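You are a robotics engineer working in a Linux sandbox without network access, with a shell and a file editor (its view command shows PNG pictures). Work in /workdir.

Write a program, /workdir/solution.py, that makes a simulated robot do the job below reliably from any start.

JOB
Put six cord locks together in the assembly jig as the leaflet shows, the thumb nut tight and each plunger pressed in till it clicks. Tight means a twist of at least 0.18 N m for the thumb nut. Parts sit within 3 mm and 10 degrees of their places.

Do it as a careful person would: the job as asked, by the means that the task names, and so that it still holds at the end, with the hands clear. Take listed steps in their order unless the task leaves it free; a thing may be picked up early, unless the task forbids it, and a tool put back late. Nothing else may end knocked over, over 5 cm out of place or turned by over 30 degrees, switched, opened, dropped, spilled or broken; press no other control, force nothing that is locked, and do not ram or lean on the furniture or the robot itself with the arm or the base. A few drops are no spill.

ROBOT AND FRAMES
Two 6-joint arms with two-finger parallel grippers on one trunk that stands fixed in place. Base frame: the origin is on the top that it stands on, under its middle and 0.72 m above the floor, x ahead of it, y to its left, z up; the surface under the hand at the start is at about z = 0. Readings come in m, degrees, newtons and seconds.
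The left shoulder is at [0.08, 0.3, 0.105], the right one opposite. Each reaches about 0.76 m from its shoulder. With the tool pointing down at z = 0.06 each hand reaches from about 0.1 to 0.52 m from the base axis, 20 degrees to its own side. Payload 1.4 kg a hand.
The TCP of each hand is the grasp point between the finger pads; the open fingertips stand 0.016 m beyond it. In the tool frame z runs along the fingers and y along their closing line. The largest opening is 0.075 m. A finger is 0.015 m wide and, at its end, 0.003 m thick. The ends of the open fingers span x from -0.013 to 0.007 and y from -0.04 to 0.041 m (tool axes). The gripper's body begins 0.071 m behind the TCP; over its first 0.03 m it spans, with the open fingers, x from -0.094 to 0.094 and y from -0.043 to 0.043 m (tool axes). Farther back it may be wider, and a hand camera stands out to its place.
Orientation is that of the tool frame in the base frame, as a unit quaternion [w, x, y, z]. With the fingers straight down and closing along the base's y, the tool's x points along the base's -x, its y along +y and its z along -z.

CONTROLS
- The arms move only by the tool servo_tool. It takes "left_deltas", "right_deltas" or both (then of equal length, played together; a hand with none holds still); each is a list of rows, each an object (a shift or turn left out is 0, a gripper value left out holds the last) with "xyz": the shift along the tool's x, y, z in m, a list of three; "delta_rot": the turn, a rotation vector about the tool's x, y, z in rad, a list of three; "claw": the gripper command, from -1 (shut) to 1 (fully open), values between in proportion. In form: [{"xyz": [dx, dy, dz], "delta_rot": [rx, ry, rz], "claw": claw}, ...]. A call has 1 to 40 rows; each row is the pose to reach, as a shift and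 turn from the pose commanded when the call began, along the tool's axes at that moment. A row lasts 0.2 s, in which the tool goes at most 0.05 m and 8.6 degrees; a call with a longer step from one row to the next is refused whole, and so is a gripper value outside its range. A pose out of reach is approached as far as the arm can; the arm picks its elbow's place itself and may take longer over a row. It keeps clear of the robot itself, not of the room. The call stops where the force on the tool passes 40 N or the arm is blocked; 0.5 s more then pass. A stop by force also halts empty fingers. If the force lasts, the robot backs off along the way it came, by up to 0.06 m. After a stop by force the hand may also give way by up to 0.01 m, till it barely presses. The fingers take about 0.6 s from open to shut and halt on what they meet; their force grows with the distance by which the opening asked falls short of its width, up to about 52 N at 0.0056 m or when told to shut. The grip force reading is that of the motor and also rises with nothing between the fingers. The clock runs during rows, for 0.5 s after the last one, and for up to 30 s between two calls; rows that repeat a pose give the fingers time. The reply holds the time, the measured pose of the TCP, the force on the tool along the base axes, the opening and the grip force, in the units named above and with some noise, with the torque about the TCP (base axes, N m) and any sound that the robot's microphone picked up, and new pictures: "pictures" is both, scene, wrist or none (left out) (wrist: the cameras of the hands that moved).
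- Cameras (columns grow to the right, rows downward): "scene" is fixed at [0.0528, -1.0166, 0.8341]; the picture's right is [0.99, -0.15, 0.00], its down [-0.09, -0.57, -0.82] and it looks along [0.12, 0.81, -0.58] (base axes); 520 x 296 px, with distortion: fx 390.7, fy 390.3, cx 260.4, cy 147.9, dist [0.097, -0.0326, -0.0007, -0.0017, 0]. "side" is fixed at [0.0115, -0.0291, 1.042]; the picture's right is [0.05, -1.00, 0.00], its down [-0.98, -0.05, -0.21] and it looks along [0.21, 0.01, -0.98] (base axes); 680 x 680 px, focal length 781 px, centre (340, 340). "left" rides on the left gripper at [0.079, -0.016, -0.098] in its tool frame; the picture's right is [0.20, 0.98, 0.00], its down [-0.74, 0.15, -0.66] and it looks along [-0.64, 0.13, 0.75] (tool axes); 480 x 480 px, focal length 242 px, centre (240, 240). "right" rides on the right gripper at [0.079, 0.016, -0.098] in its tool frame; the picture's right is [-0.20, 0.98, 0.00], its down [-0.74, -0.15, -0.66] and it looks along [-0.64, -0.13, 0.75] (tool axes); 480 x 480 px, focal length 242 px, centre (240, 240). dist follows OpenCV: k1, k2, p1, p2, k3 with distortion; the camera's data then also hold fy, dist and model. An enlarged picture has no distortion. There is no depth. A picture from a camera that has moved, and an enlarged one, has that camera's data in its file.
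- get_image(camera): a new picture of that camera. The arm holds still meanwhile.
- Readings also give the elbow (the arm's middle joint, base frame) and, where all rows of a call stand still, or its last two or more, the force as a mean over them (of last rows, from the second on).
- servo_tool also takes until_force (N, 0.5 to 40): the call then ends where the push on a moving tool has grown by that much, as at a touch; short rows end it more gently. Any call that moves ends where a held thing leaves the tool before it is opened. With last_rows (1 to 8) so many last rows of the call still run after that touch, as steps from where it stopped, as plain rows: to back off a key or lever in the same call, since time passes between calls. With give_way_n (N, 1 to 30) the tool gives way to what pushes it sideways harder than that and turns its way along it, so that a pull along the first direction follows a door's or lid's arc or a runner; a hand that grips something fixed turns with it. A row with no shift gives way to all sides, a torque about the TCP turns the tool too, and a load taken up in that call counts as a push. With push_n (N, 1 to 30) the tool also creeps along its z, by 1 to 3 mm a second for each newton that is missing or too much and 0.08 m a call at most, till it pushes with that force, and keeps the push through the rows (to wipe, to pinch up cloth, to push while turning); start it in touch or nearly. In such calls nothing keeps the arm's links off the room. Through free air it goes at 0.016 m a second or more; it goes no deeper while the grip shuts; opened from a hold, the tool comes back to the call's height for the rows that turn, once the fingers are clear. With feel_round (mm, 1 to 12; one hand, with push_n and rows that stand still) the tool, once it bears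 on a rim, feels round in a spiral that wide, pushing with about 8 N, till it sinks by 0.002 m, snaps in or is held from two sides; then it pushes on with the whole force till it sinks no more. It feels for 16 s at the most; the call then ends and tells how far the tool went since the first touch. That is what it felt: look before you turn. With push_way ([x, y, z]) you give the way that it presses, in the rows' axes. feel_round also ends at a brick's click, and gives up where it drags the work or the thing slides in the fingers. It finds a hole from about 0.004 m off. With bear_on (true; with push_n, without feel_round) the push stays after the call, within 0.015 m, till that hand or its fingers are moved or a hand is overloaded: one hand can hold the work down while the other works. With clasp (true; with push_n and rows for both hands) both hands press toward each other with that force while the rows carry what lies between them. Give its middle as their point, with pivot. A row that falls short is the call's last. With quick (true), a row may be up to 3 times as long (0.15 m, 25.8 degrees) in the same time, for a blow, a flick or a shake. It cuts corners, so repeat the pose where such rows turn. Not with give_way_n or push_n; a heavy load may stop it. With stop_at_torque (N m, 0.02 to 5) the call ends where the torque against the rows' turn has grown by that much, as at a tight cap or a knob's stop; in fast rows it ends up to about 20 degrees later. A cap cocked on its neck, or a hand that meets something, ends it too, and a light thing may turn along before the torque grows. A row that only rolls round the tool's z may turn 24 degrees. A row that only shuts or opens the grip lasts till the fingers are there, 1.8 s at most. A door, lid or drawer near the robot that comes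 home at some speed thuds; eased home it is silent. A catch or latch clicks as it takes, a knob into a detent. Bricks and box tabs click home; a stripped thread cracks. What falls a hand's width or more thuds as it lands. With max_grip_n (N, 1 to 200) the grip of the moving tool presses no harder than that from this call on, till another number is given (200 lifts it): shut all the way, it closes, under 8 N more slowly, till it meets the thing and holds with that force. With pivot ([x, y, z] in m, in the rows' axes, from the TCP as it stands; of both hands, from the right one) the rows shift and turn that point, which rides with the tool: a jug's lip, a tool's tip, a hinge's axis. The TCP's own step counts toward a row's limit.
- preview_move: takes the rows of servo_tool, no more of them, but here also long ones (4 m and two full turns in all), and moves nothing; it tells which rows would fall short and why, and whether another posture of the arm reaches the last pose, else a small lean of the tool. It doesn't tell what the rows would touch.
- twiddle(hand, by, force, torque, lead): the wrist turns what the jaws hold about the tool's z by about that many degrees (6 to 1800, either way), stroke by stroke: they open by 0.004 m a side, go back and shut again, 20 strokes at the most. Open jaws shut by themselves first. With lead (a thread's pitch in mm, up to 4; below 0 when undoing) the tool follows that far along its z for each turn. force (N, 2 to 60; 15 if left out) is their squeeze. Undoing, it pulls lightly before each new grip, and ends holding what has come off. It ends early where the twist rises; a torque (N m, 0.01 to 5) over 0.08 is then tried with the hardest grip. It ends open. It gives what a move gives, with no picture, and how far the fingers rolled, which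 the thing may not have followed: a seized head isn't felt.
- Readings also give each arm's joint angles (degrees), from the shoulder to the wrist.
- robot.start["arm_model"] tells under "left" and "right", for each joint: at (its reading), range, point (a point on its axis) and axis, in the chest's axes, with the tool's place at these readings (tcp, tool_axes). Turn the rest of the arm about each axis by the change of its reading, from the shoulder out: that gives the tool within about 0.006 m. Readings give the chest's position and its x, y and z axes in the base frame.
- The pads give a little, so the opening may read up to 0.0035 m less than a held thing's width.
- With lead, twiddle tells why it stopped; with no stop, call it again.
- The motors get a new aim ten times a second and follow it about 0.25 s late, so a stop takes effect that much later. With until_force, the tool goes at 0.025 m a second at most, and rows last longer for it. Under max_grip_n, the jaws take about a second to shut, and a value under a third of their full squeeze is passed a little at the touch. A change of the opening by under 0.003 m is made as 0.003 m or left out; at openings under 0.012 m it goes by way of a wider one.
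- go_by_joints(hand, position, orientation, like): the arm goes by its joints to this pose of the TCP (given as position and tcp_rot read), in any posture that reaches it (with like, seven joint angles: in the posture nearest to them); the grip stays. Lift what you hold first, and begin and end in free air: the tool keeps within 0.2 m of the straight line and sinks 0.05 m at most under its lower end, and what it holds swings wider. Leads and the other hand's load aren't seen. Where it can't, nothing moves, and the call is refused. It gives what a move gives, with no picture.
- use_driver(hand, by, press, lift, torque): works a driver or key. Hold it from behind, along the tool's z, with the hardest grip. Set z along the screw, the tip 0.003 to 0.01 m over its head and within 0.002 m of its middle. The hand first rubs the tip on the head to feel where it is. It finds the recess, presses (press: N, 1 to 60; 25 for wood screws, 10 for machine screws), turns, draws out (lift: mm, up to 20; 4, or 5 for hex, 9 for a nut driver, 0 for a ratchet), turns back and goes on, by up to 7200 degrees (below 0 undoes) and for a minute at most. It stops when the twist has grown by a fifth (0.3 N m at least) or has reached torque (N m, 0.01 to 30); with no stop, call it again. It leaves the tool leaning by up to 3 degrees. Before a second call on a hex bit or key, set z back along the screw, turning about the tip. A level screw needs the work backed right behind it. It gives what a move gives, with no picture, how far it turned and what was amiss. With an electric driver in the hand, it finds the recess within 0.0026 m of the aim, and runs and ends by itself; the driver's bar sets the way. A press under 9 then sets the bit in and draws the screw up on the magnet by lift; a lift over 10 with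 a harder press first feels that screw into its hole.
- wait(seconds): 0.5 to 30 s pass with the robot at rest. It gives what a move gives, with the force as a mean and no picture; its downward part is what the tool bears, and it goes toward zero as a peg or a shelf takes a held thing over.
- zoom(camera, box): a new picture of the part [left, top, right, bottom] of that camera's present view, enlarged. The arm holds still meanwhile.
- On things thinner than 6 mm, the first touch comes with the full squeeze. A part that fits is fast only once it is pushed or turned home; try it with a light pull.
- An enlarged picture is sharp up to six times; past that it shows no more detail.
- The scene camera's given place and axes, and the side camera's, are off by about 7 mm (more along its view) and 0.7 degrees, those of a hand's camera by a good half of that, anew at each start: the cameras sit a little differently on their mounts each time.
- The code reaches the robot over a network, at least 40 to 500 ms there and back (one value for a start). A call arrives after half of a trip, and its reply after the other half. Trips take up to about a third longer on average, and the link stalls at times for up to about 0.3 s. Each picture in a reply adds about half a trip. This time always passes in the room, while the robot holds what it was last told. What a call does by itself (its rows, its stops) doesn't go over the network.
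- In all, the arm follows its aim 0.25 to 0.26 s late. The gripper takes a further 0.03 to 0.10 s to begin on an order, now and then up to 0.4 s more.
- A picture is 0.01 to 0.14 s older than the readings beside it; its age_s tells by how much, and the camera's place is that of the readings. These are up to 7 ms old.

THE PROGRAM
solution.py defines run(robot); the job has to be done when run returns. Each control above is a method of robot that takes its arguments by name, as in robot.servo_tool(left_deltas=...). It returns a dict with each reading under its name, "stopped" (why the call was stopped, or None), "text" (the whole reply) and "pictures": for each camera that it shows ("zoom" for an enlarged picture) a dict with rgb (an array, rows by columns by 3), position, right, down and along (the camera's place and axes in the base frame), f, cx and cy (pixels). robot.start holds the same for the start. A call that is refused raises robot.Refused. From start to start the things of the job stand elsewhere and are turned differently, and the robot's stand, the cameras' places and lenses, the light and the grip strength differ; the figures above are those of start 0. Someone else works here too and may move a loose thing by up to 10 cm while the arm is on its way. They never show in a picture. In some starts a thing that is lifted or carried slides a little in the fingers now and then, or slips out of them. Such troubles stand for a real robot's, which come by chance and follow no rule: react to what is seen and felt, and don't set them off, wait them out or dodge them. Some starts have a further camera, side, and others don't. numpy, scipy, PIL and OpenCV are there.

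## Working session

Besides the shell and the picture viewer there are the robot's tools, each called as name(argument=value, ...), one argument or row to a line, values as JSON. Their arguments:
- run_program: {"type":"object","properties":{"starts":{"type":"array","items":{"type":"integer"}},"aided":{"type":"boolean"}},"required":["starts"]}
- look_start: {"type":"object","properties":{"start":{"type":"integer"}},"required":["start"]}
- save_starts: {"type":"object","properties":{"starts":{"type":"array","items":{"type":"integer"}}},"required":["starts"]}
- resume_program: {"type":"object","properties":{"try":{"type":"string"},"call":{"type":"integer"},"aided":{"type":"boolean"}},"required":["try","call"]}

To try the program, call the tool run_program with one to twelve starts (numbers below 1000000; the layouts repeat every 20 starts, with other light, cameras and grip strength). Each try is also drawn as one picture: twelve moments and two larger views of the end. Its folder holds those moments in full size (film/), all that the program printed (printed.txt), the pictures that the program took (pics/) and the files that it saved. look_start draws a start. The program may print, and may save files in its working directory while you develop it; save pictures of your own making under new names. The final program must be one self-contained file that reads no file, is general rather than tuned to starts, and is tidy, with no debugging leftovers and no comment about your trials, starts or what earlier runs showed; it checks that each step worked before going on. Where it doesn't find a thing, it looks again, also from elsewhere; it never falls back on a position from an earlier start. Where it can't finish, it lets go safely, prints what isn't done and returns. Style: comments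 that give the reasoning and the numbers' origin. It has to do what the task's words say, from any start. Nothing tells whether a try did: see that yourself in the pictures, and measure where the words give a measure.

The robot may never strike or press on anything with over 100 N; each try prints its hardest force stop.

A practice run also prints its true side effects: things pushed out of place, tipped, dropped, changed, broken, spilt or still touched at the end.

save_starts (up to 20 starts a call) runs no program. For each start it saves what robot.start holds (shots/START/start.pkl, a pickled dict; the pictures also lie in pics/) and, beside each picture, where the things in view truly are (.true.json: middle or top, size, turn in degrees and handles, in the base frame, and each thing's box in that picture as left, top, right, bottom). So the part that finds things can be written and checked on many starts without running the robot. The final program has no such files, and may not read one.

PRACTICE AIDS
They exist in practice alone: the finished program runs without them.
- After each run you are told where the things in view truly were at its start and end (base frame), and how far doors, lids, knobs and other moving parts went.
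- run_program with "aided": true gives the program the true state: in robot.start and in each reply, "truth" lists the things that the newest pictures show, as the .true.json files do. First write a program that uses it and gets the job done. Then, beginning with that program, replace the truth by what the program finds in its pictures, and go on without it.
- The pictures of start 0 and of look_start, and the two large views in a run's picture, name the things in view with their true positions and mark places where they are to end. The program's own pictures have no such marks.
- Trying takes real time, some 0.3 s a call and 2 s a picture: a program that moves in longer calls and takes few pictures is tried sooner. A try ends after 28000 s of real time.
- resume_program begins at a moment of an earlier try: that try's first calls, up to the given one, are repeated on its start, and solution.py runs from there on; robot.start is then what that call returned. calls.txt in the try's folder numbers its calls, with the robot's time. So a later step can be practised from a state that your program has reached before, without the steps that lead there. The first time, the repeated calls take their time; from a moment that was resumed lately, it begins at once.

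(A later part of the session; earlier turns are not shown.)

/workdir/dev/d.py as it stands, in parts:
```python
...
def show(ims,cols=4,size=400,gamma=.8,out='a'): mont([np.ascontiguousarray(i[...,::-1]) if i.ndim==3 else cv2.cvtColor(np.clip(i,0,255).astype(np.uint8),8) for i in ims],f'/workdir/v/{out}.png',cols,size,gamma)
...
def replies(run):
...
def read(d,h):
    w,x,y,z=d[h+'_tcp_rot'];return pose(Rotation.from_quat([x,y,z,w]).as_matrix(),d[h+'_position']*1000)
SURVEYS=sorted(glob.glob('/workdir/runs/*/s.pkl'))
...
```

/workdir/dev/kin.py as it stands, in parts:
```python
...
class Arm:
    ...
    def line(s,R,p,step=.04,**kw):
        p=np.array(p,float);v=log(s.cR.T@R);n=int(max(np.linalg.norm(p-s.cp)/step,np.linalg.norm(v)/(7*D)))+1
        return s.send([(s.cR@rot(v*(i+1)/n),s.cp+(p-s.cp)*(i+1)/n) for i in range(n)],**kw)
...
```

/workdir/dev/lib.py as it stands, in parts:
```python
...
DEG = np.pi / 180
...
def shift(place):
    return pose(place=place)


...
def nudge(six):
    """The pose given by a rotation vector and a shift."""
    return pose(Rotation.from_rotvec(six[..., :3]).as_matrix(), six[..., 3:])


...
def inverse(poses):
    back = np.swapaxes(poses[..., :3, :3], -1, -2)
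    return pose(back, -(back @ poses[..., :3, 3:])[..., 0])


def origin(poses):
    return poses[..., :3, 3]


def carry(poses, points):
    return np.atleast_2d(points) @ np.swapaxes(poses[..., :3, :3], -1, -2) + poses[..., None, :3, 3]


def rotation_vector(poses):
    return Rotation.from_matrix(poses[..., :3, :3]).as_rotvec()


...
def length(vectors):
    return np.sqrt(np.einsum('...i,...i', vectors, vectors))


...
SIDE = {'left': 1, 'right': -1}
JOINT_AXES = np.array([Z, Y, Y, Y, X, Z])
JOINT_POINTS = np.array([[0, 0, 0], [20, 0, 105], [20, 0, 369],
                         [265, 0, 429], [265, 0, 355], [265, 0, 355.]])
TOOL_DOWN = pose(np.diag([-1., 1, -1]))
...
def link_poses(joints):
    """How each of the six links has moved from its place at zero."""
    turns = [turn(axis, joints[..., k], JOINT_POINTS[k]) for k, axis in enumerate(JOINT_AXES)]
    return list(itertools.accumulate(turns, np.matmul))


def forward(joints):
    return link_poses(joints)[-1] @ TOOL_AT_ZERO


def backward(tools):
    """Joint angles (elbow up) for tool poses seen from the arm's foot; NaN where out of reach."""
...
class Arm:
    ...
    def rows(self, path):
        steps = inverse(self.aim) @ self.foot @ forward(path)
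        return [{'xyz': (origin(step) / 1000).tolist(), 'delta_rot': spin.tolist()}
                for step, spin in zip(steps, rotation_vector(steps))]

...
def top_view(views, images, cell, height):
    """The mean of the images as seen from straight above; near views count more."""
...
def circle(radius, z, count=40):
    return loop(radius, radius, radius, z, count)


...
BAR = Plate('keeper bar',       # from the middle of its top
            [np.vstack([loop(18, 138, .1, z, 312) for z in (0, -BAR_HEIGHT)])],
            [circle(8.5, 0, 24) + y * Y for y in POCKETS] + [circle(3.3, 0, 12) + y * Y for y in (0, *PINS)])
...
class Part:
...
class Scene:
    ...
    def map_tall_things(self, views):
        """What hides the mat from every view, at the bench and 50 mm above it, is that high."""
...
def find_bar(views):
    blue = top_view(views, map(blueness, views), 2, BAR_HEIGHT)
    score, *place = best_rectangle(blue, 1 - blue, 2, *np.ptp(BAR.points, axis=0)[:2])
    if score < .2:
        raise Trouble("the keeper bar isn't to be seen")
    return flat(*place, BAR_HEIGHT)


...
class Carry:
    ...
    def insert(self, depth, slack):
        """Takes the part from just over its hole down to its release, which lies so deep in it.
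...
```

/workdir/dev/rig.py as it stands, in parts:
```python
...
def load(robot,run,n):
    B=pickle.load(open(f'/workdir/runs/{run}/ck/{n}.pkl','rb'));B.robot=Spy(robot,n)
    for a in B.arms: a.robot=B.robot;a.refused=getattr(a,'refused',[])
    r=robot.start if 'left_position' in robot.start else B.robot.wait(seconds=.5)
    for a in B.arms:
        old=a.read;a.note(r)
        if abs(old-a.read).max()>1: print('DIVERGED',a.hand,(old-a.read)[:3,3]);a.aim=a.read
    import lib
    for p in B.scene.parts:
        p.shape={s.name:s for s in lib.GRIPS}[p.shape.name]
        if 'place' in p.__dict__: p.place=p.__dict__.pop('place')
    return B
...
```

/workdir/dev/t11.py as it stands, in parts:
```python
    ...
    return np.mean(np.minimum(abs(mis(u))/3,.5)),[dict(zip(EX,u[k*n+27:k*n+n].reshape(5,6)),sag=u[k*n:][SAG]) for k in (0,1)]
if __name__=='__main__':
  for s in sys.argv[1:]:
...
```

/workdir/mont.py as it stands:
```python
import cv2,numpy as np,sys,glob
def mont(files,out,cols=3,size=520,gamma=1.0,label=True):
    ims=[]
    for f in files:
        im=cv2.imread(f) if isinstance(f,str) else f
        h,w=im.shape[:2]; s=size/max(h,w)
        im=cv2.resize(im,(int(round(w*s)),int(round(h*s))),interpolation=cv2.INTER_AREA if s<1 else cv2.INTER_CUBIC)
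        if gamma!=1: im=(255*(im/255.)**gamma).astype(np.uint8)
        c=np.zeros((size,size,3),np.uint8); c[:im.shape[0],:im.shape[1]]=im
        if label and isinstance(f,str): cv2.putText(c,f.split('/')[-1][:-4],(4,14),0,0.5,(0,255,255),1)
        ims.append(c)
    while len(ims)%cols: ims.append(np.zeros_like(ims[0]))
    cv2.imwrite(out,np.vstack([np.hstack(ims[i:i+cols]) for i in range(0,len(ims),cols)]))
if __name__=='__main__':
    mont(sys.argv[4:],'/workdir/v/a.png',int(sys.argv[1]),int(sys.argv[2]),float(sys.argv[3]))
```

View /workdir/v/a.png

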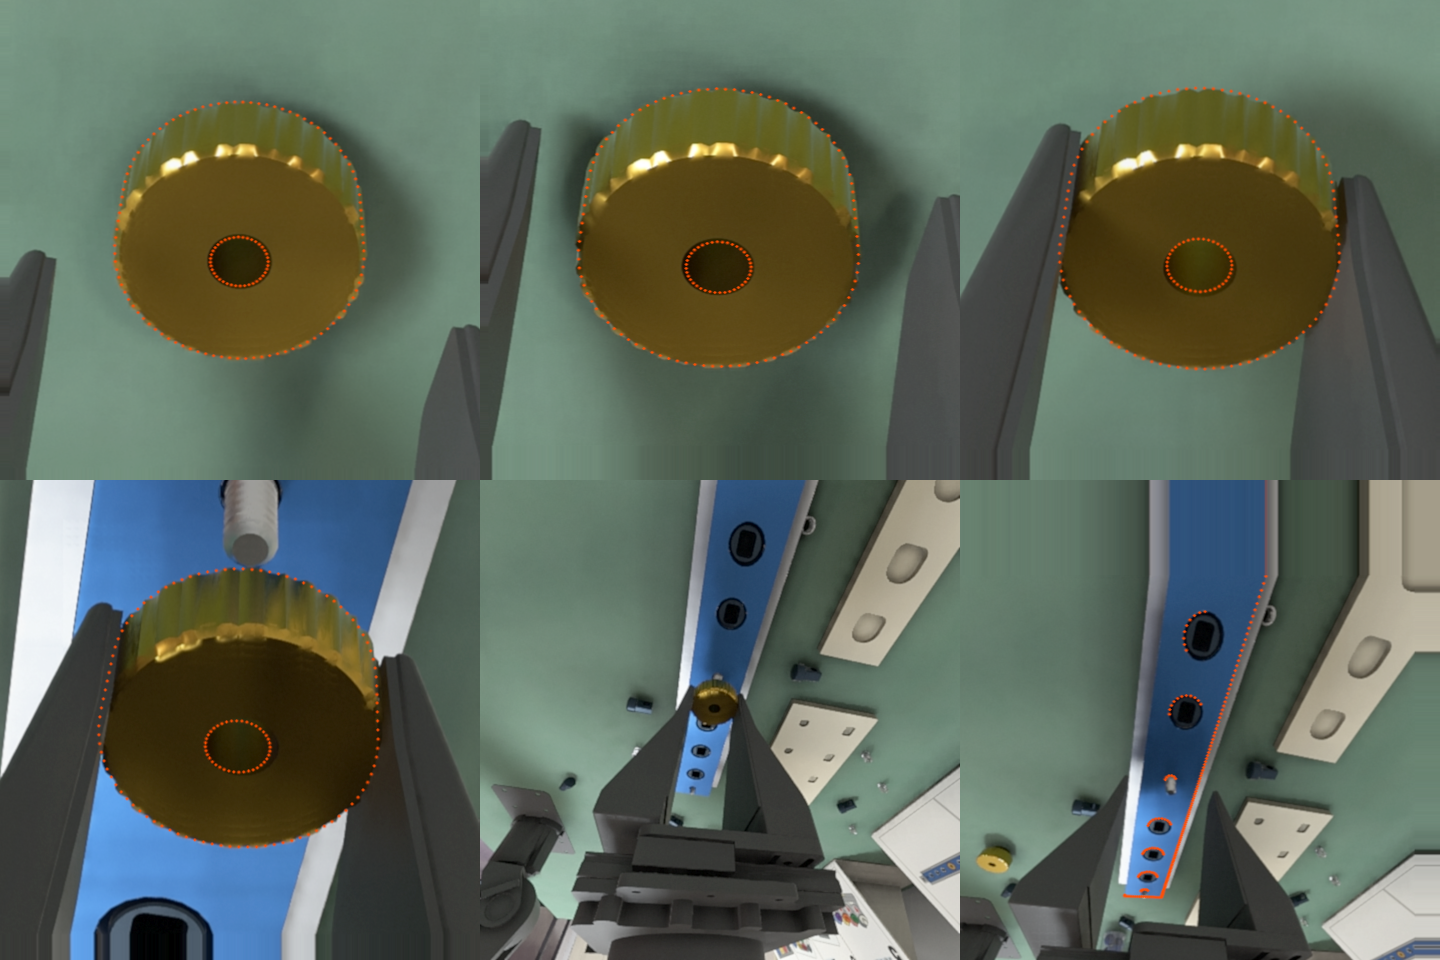

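```bash
cd /workdir && python3 - <<'E'
import sys; sys.path.insert(0,'dev')
from d import *
R=replies('030_start202')
for n in range(358,375):
    d=R[n]
    if 'left_position' in d: print(n,d['call'][:60],d['left_position']*1000,rotation_vector(read(d,'left')@TOOL_DOWN)/DEG,d['left_contact_force'],d['left_wrist_torque'],d['left_finger_gap'],d['extra'][-1:])
    else: print(n,d['call'][:60])
E
ls runs/030_start202/film; ls exp; grep -il stud exp/*.py
```

```text
358 358 servo_tool {'left_deltas': (20, {'xyz': [-0.189571894007 [266.    6.1  84.2] [  1.02  -2.05 -91.93] [-1.1  1.  -1.4] [ 0.02  0.   -0.02] 0.0248 []
359 359 zoom {'camera': 'left', 'box': [194, 180, 274, 260]}
360 360 servo_tool {'left_deltas': (2, {'xyz': [0.00262131266211 [266.3   8.4  72.2] [ -1.15  -1.79 -92.42] [ 3.2 -6.2  0.6] [ 0.08 -0.01  0.05] 0.0248 []
361 361 get_image {'camera': 'left'}
362 362 servo_tool {'left_deltas': (10, {'xyz': [0.0006936520743 [266.6  11.3  63.2] [ -2.05  -2.3  -91.93] [-1.5  1.   6.3] [0.01 0.06 0.02] 0.0247 []
363 363 servo_tool {'left_deltas': (1, {'claw': np.float64(0.013 [266.5  10.4  59.4] [ -2.18  -1.92 -92.41] [-1.4  2.6 -0.3] [ 0.03 -0.02  0.  ] 0.0377 []
364 364 servo_tool {'left_deltas': (2, {'xyz': [0.00075536942904 [267.2  10.7  80.5] [ -2.18  -2.05 -92.25] [-0.6  0.8 -2.5] [-0.04 -0.02 -0.01] 0.0377 []
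365 365 servo_tool {'left_deltas': (12, {'xyz': [0.0065274891869 [236.1  19.2  81. ] [ -2.64  -1.49 -14.13] [-3.6  3.7 -2. ] [-0.03 -0.01 -0.03] 0.0377 []
366 366 servo_tool {'left_deltas': (12, {'xyz': [-0.029815323852 [265.2   8.8  81.6] [-4.07 -1.32 57.77] [ 1.9 -1.2  0.5] [-0.02  0.01  0.  ] 0.0377 []
367 367 servo_tool {'left_deltas': (2, {'xyz': [-0.0003490279049 [263.9   9.9  59.3] [-3.71 -1.08 58.19] [ 0.1 -1.1  2.3] [0.03 0.05 0.  ] 0.0377 []
368 368 servo_tool {'left_deltas': (1, {'claw': -0.0400000000000 [263.8  10.   59.3] [-3.71 -1.08 58.19] [-0.4 -0.5  1.2] [0.03 0.02 0.  ] 0.0377 []
369 369 servo_tool {'left_deltas': (1, {'xyz': [0.00021478052243 [264.9   9.2  58. ] [-3.59 -1.44 58.03] [-3.7  3.3 -0.5] [ 0.   -0.05  0.04] 0.0377 []
370 370 servo_tool {'left_deltas': (1, {'xyz': [0.00014345651612 [264.3   9.5  58.2] [-3.95 -1.68 57.67] [ 4.  -2.9  1.5] [0.02 0.06 0.03] 0.0377 []
371 371 servo_tool {'left_deltas': (1, {'claw': -1.0}), 'max_gri [264.9   9.4  58.3] [-4.19 -1.68 57.92] [ 2.5 -3.1  1.2] [ 0.11  0.04 -0.03] 0.0054 []
372 372 servo_tool {'left_deltas': (1, {'claw': -0.0400000000000 [264.6   9.9  58.4] [-3.83 -1.56 58.03] [-2.1  1.7  0.2] [ 0.01  0.   -0.02] 0.0366 []
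373 373 servo_tool {'left_deltas': (2, {'xyz': [-0.0003888983004 [264.7  10.3  80.1] [-3.59 -1.43 57.88] [-0.9  0.5 -2.4] [-0.03 -0.06  0.01] 0.0366 []
374 374 servo_tool {'left_deltas': (5, {'xyz': [0.00093740394608 [264.7   9.4  80.6] [-3.71 -1.43 57.88] [-0.8  1.5 -1.2] [ 0.02 -0.02  0.01] 0.0366 []
00_0s.png
01_27s.png
02_59s.png
03_84s.png
04_119s.png
05_150s.png
06_203s.png
07_258s.png
08_327s.png
09_406s.png
10_530s.png
11_624s.png
e1.py
e2.py
e3.py
full.py
insp.py
prev.py
surv.py
```

```bash
cd /workdir && grep -n -i -B2 -A28 "def .*nut" exp/e2.py | head -90; for r in runs/0[12]*; do if grep -q -i "nut" $r/log.txt 2>/dev/null; then echo $r; grep -i -A6 "move.*nut\|^[0-9]* nut" $r/log.txt | head -14; fi; done | head -70
```

```text
runs/023_start120
568 move thumb nut [ 239.22 -207.57    8.  ] 2.75 right True [0. 0. 1.]
571 track 0.94 0.66 [ 0.05 -0.28 -0.02]
573 track 0.93 0.65 [-0.2   0.51  0.03]
575 down [0.15 0.45 0.51]
578 hold 25.10 0.67 [ 1.46 -0.06  0.1 ] [ 0.46  0.7  -0.  ]
580 hold 25.10 0.73 [-0.05  0.05 -0.  ] [-0.23 -1.14 -0.  ]
581 line [ 0.41 -1.05 10.83] [ 1.23  0.2  -0.15]
--
599 nut (array([220., -28.,  44.]), -43.0, 0)
600 tw [223.45 -42.57  33.22] [  50.87    5.73   23.59  -28.39   -2.17 -117.38] ['clock: 809.3', 'fingers rolled: 2.0', 'strokes: 2', 'stopped: the grip shut on nothing']
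601 nut (array([220., -27.,  44.]), -9.0, 1)
602 tw [223.45 -42.57  33.22] [  50.87    5.73   23.59  -28.39   -2.17 -117.38] ['clock: 811.6', 'fingers rolled: 0.0', 'strokes: 0', 'stopped: the jaws are shut, and hold nothing']
603 nut (array([220., -27.,  44.]), -9.0, 1)
604 tw [223.45 -42.57  33.22] [  50.87    5.73   23.59  -28.39   -2.17 -117.38] ['clock: 813.9', 'fingers rolled: 0.0', 'strokes: 0', 'stopped: the jaws are shut, and hold nothing']
runs/024_start120
568 move thumb nut [ 239.22 -207.57    8.  ] 2.75 right True [0. 0. 1.]
571 track 0.95 0.49 [0.08 0.13 0.01]
574 down [ 0.04 -0.06 -0.29]
577 hold 25.10 0.60 [ 1.23 -0.12  0.09] [-0.15  2.03 -0.  ]
579 hold 25.10 0.53 [-0.04  0.15  0.  ] [-0.12 -0.21  0.  ]
580 line [ 0.28 -1.53 11.76] [0.51 0.04 0.08]
582 line [-0.45 -0.2   0.84] [ 0.13  0.27 -0.26]
--
590 nut (array([220., -28.,  43.]), -127.0, 0)
596 tw 1 [0.45 0.07 0.24] 0.07 None
597 tw 1 [ 0.31  0.44 -0.09] 0.10 None
598 nut (array([220., -28.,  42.]), 10.0, 0)
604 tw 2 [0.24 0.81 0.14] 0.11 None
605 tw 2 [ 0.62  0.53 -0.46] 0.10 None
runs/028_start201
runs/028_start202
```

View /workdir/runs/030_start201/v/0144_inspect.jpg

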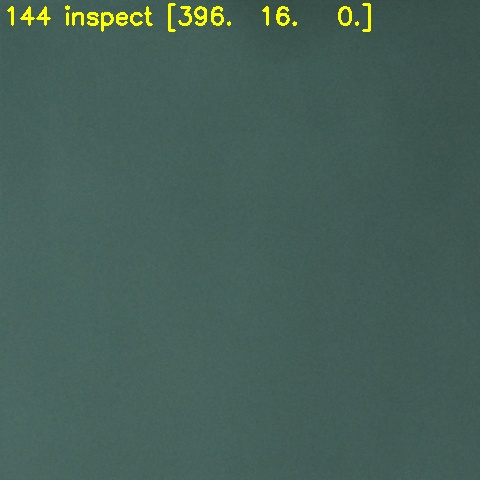

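```bash
cd /workdir && cat > dev/t12.py <<'E'
from d import *
import re
def jac(q):
    L=link_poses(q);p=origin(forward(q));J=np.zeros((6,6))
    for k in range(6):
        a=L[k][:3,:3]@JOINT_AXES[k];o=carry(L[k],JOINT_POINTS[k])[0];J[:3,k]=np.cross(a,p-o)/1000;J[3:,k]=a
    return J
def data(run):
    R=replies(run);out=[];last={}
    for n,d in R.items():
        if 'left_position' not in d: continue
        for h in SIDE:
            foot=shift([60,300*SIDE[h],0]);T=read(d,h);q=backward(inverse(foot)@T)
            tau=jac(q).T@np.r_[d[h+'_contact_force'],d[h+'_wrist_torque']]
            if h+'_deltas' in d['call'] and h in last:
                c=eval(d['call'].split(' ',2)[2]);k,row=c[h+'_deltas']
                if 'xyz' in row:
                    T0,q0,t0=last[h];qc=backward(inverse(foot)@T0@nudge(np.r_[row['delta_rot'],np.array(row['xyz'])*1000]))
                    out.append(dict(n=n,h=h,k=k,dc=qc-q0,dq=q-q0,t0=t0,t=tau,q=q,size=length(np.array(row['xyz']))*1000))
            last[h]=T,q,tau
    return out
if __name__=='__main__':
    D=[x for x in data(sys.argv[1]) if x['size']<30 and x['h']==sys.argv[2] and abs(x['dc']).max()<.2]
    A={k:np.array([x[k] for x in D]) for k in D[0]}
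    im=np.full((900,1500,3),255,np.uint8)
    def sc(r,c,x,y,sx,sy,col):
        o=np.array([c*250+125,r*300+150]);cv2.line(im,(o[0]-120,o[1]),(o[0]+120,o[1]),(200,)*3);cv2.line(im,(o[0],o[1]-140),(o[0],o[1]+140),(200,)*3)
        for a,b,k in zip(x,y,col): cv2.circle(im,(int(o[0]+np.clip(a/sx,-1,1)*120),int(o[1]-np.clip(b/sy,-1,1)*140)),2,(0,0,255) if k>=8 else (255,0,0) if k==1 else (0,150,0),-1)
    for j in range(6):
        e=(A['dq']-A['dc'])[:,j]/DEG;dt=(A['t']-A['t0'])[:,j];c=(e@dt)/(dt@dt)
        print(j,len(e),'sd e %.3f deg, c %.3f deg/Nm, rest %.3f, tau sd %.2f'%(e.std(),c,(e-c*dt).std(),A['t'][:,j].std()))
        s=A['t'][:,j].std()*3
        sc(0,j,dt,e,s*1.5,e.std()*3,A['k']);sc(1,j,A['dc'][:,j]/DEG,A['t'][:,j],2,s,A['k']);sc(2,j,A['t0'][:,j],A['t'][:,j],s,s,A['k'])
    cv2.imwrite('/workdir/v/a.png',im)
E
cd dev && python3 t12.py 030_start202 left; wc -l ../runs/0[23]*/replies.txt
```

```text
0 92 sd e 0.119 deg, c -0.104 deg/Nm, rest 0.115, tau sd 0.19
1 92 sd e 0.233 deg, c 0.106 deg/Nm, rest 0.217, tau sd 0.65
2 92 sd e 0.292 deg, c 0.031 deg/Nm, rest 0.290, tau sd 0.94
3 92 sd e 0.299 deg, c 0.001 deg/Nm, rest 0.299, tau sd 0.54
4 92 sd e 0.186 deg, c 0.098 deg/Nm, rest 0.186, tau sd 0.11
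5 92 sd e 0.200 deg, c -0.198 deg/Nm, rest 0.199, tau sd 0.09
      3 ../runs/020_start120/replies.txt
     25 ../runs/022_start120/replies.txt
    245 ../runs/023_start120/replies.txt
    136 ../runs/024_start120/replies.txt
      1 ../runs/025_start120/replies.txt
    143 ../runs/026_start120/replies.txt
    231 ../runs/027_start120/replies.txt
    901 ../runs/028_start201/replies.txt
   6990 ../runs/028_start202/replies.txt
     62 ../runs/029_start201/replies.txt
     62 ../runs/029_start202/replies.txt
     62 ../runs/029_start203/replies.txt
     62 ../runs/029_start204/replies.txt
     62 ../runs/029_start206/replies.txt
     62 ../runs/029_start207/replies.txt
     62 ../runs/029_start208/replies.txt
     62 ../runs/029_start209/replies.txt
     62 ../runs/029_start210/replies.txt
     62 ../runs/029_start211/replies.txt
     62 ../runs/029_start212/replies.txt
     62 ../runs/029_start213/replies.txt
    542 ../runs/030_start201/replies.txt
    441 ../runs/030_start202/replies.txt
  10402 total
```

View /workdir/v/a.png

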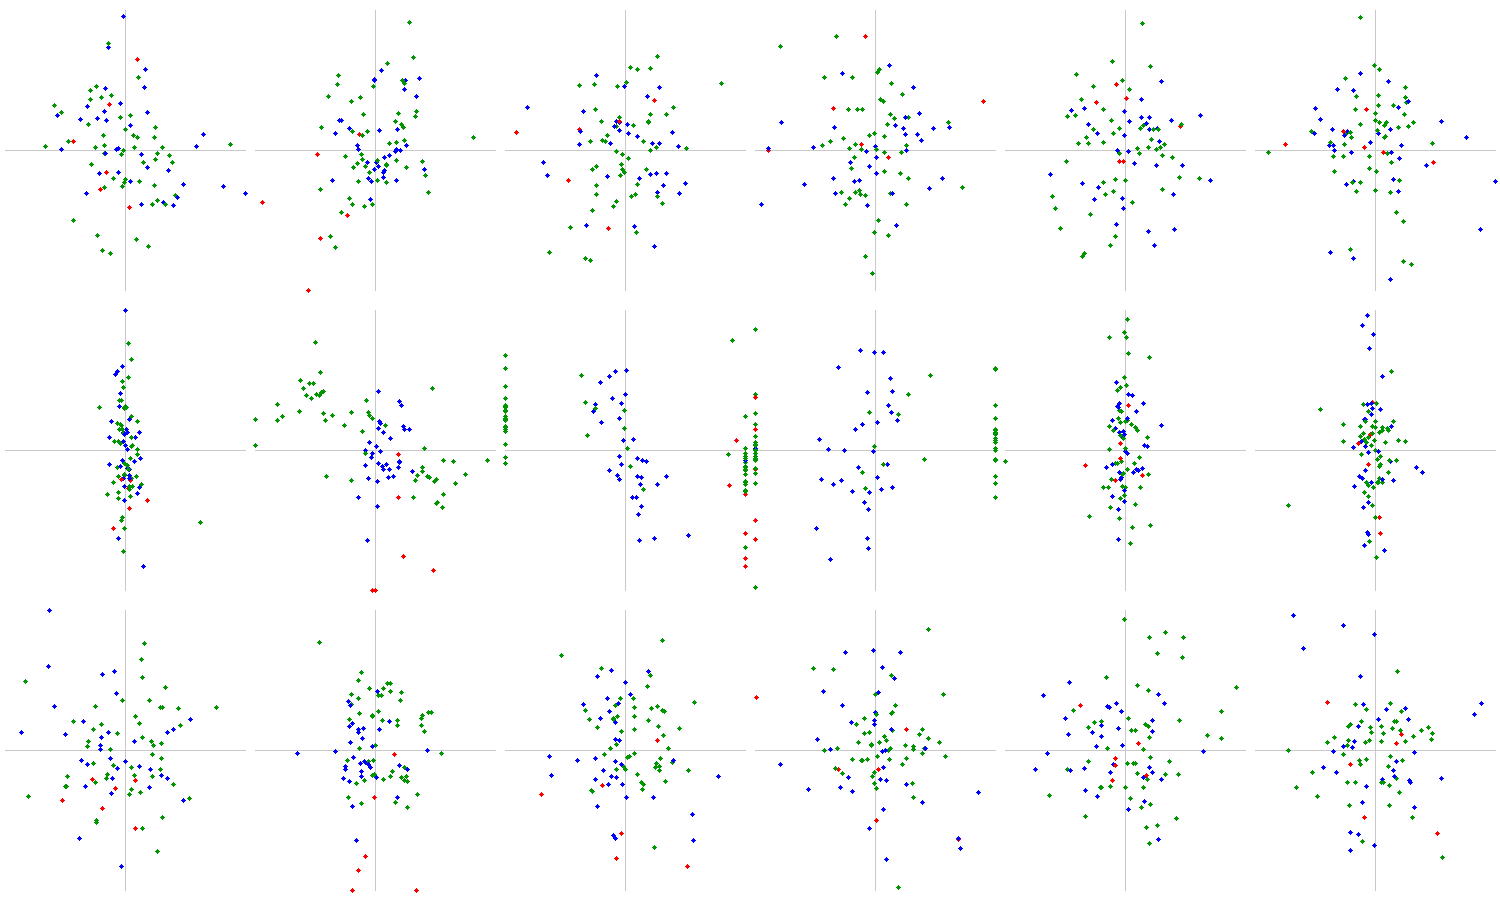

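```bash
cd /workdir/dev && cat > t13.py <<'E'
from d import *
def data(run,h):
    R=replies(run);out=[];last=None
    for n,d in R.items():
        if 'left_position' not in d or h+'_deltas' not in d['call']: continue
        T=read(d,h);c=eval(d['call'].split(' ',2)[2]);k,row=c[h+'_deltas']
        if last is not None:
            mv='xyz' in row
            C=last@nudge(np.r_[row['delta_rot'],np.array(row['xyz'])*1000]) if mv else last
            tip=shift(16*Z)
            out.append(np.r_[n,k*mv,length(origin(C)-origin(last)),origin(T@tip)-origin(C@tip),rotation_vector(T@inverse(C))/DEG,origin(C)-origin(last)])
        last=T
    return np.array(out)
if __name__=='__main__':
  for run,h in (('030_start202','left'),('028_start202','left'),('028_start202','right'),('028_start201','left'),('023','right')):
    A=data(run,h);e=A[:,3:9];ok=(abs(e[:,:3]).max(1)<5)
    for name,m in (('claw',A[:,1]==0),('<3',(A[:,1]>0)&(A[:,2]<3)),('3-30',(A[:,2]>=3)&(A[:,2]<30)),('>30',A[:,2]>30)):
        m=m&ok;m[0]=False;m[1:]&=ok[:-1]&(A[:-1,2]<30);i=np.flatnonzero(m)
        if len(i)>5: print(run,h,name,len(i),'sd',e[i].std(0),'ac',np.array([np.corrcoef(e[i,k],e[i-1,k])[0,1] for k in range(6)]))
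E
python3 t13.py
```

```text
030_start202 left claw 42 sd [0.35 0.38 0.69 0.15 0.13 0.13] ac [-0.24 -0.43 -0.46 -0.33 -0.17 -0.25]
030_start202 left <3 35 sd [0.45 0.41 0.49 0.2  0.14 0.16] ac [-0.33 -0.13 -0.59 -0.37 -0.31  0.01]
030_start202 left 3-30 45 sd [0.53 0.66 1.51 0.22 0.19 0.2 ] ac [-0.22 -0.19  0.19 -0.04 -0.21 -0.54]
030_start202 left >30 12 sd [0.85 1.   0.67 0.2  0.19 0.22] ac [-0.35 -0.74 -0.39 -0.58 -0.67 -0.5 ]
028_start202 left claw 30 sd [0.56 0.82 0.71 0.28 0.2  0.15] ac [-0.2  -0.05 -0.22 -0.25 -0.33 -0.57]
028_start202 left <3 44 sd [0.47 0.52 0.48 0.13 0.14 0.22] ac [-0.22 -0.07  0.03 -0.07  0.23 -0.18]
028_start202 left 3-30 53 sd [0.55 0.46 0.8  0.18 0.14 0.21] ac [-0.42 -0.17 -0.3  -0.32 -0.09 -0.45]
028_start202 left >30 43 sd [0.72 0.86 0.8  0.23 0.27 0.31] ac [-0.62 -0.37 -0.53 -0.37 -0.55 -0.43]
028_start202 right 3-30 8 sd [0.45 0.5  1.12 0.09 0.17 0.33] ac [-0.81  0.03 -0.42 -0.23 -0.66 -0.44]
028_start202 right >30 30 sd [0.89 0.82 1.15 0.27 0.22 0.24] ac [-0.57 -0.12 -0.5  -0.27 -0.33 -0.31]
028_start201 left claw 10 sd [0.17 0.43 0.6  0.14 0.1  0.08] ac [-0.03  0.2  -0.27 -0.61 -0.28 -0.84]
028_start201 left <3 23 sd [0.35 0.5  0.68 0.15 0.17 0.21] ac [-0.33 -0.17 -0.41 -0.37 -0.22  0.02]
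028_start201 left 3-30 17 sd [0.42 0.34 1.22 0.18 0.13 0.12] ac [-0.02 -0.5   0.39 -0.35 -0.16 -0.08]
028_start201 left >30 10 sd [0.73 0.54 0.81 0.24 0.2  0.26] ac [-0.22 -0.02 -0.34 -0.72 -0.55 -0.26]
023 right <3 17 sd [0.33 0.68 0.78 0.15 0.14 0.16] ac [-0.11 -0.25  0.1  -0.02  0.12  0.  ]
023 right 3-30 8 sd [0.38 0.32 0.84 0.18 0.14 0.19] ac [ 0.13 -0.05 -0.3  -0.7  -0.74  0.44]
```

```bash
cd /workdir/dev && cat > t14.py <<'E'
from d import *
import os
ims=[]
for f in SURVEYS:
    c=f.replace('s.pkl','c.pkl')
    if not os.path.exists(c): continue
    o=pickle.load(open(c,'rb'));B=o[0] if isinstance(o,tuple) else o
    C=B.calibration;views=C.views
    sc=Scene(C.fixtures);sc.parts.append(Part(BAR,find_bar(views)));sc.map_tall_things(views)
    im=np.dstack([top_view(views,[v.rgb[...,k] for v in views],2,0) for k in range(3)]).clip(0,255).astype(np.uint8)
    for F,col in ((sc.tubes,(255,0,0)),(sc.walls,(0,0,255))): im[abs(F)<2.5]=col
    im=np.ascontiguousarray(np.pad(im.transpose(1,0,2)[::-1,::-1],((0,0),(0,0),(0,0))));cv2.putText(im,f[-9:-6],(3,24),0,.8,(255,255,0),2);ims.append(im)
while len(ims)%3: ims.append(0*ims[0])
cv2.imwrite('/workdir/v/a.png',np.vstack([np.hstack(ims[i:i+3]) for i in range(0,len(ims),3)])[...,::-1])
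E
python3 t14.py; cd ..; python3 - <<'E'
import sys; sys.path.insert(0,'dev')
from d import *
show([cv2.imread(f'runs/030_start201/v/{n:04d}_inspect.jpg')[...,::-1] for n in (64,69,76,81,83,92,100,126)],4,240,out='b')
E
```

```text
(no output)
```

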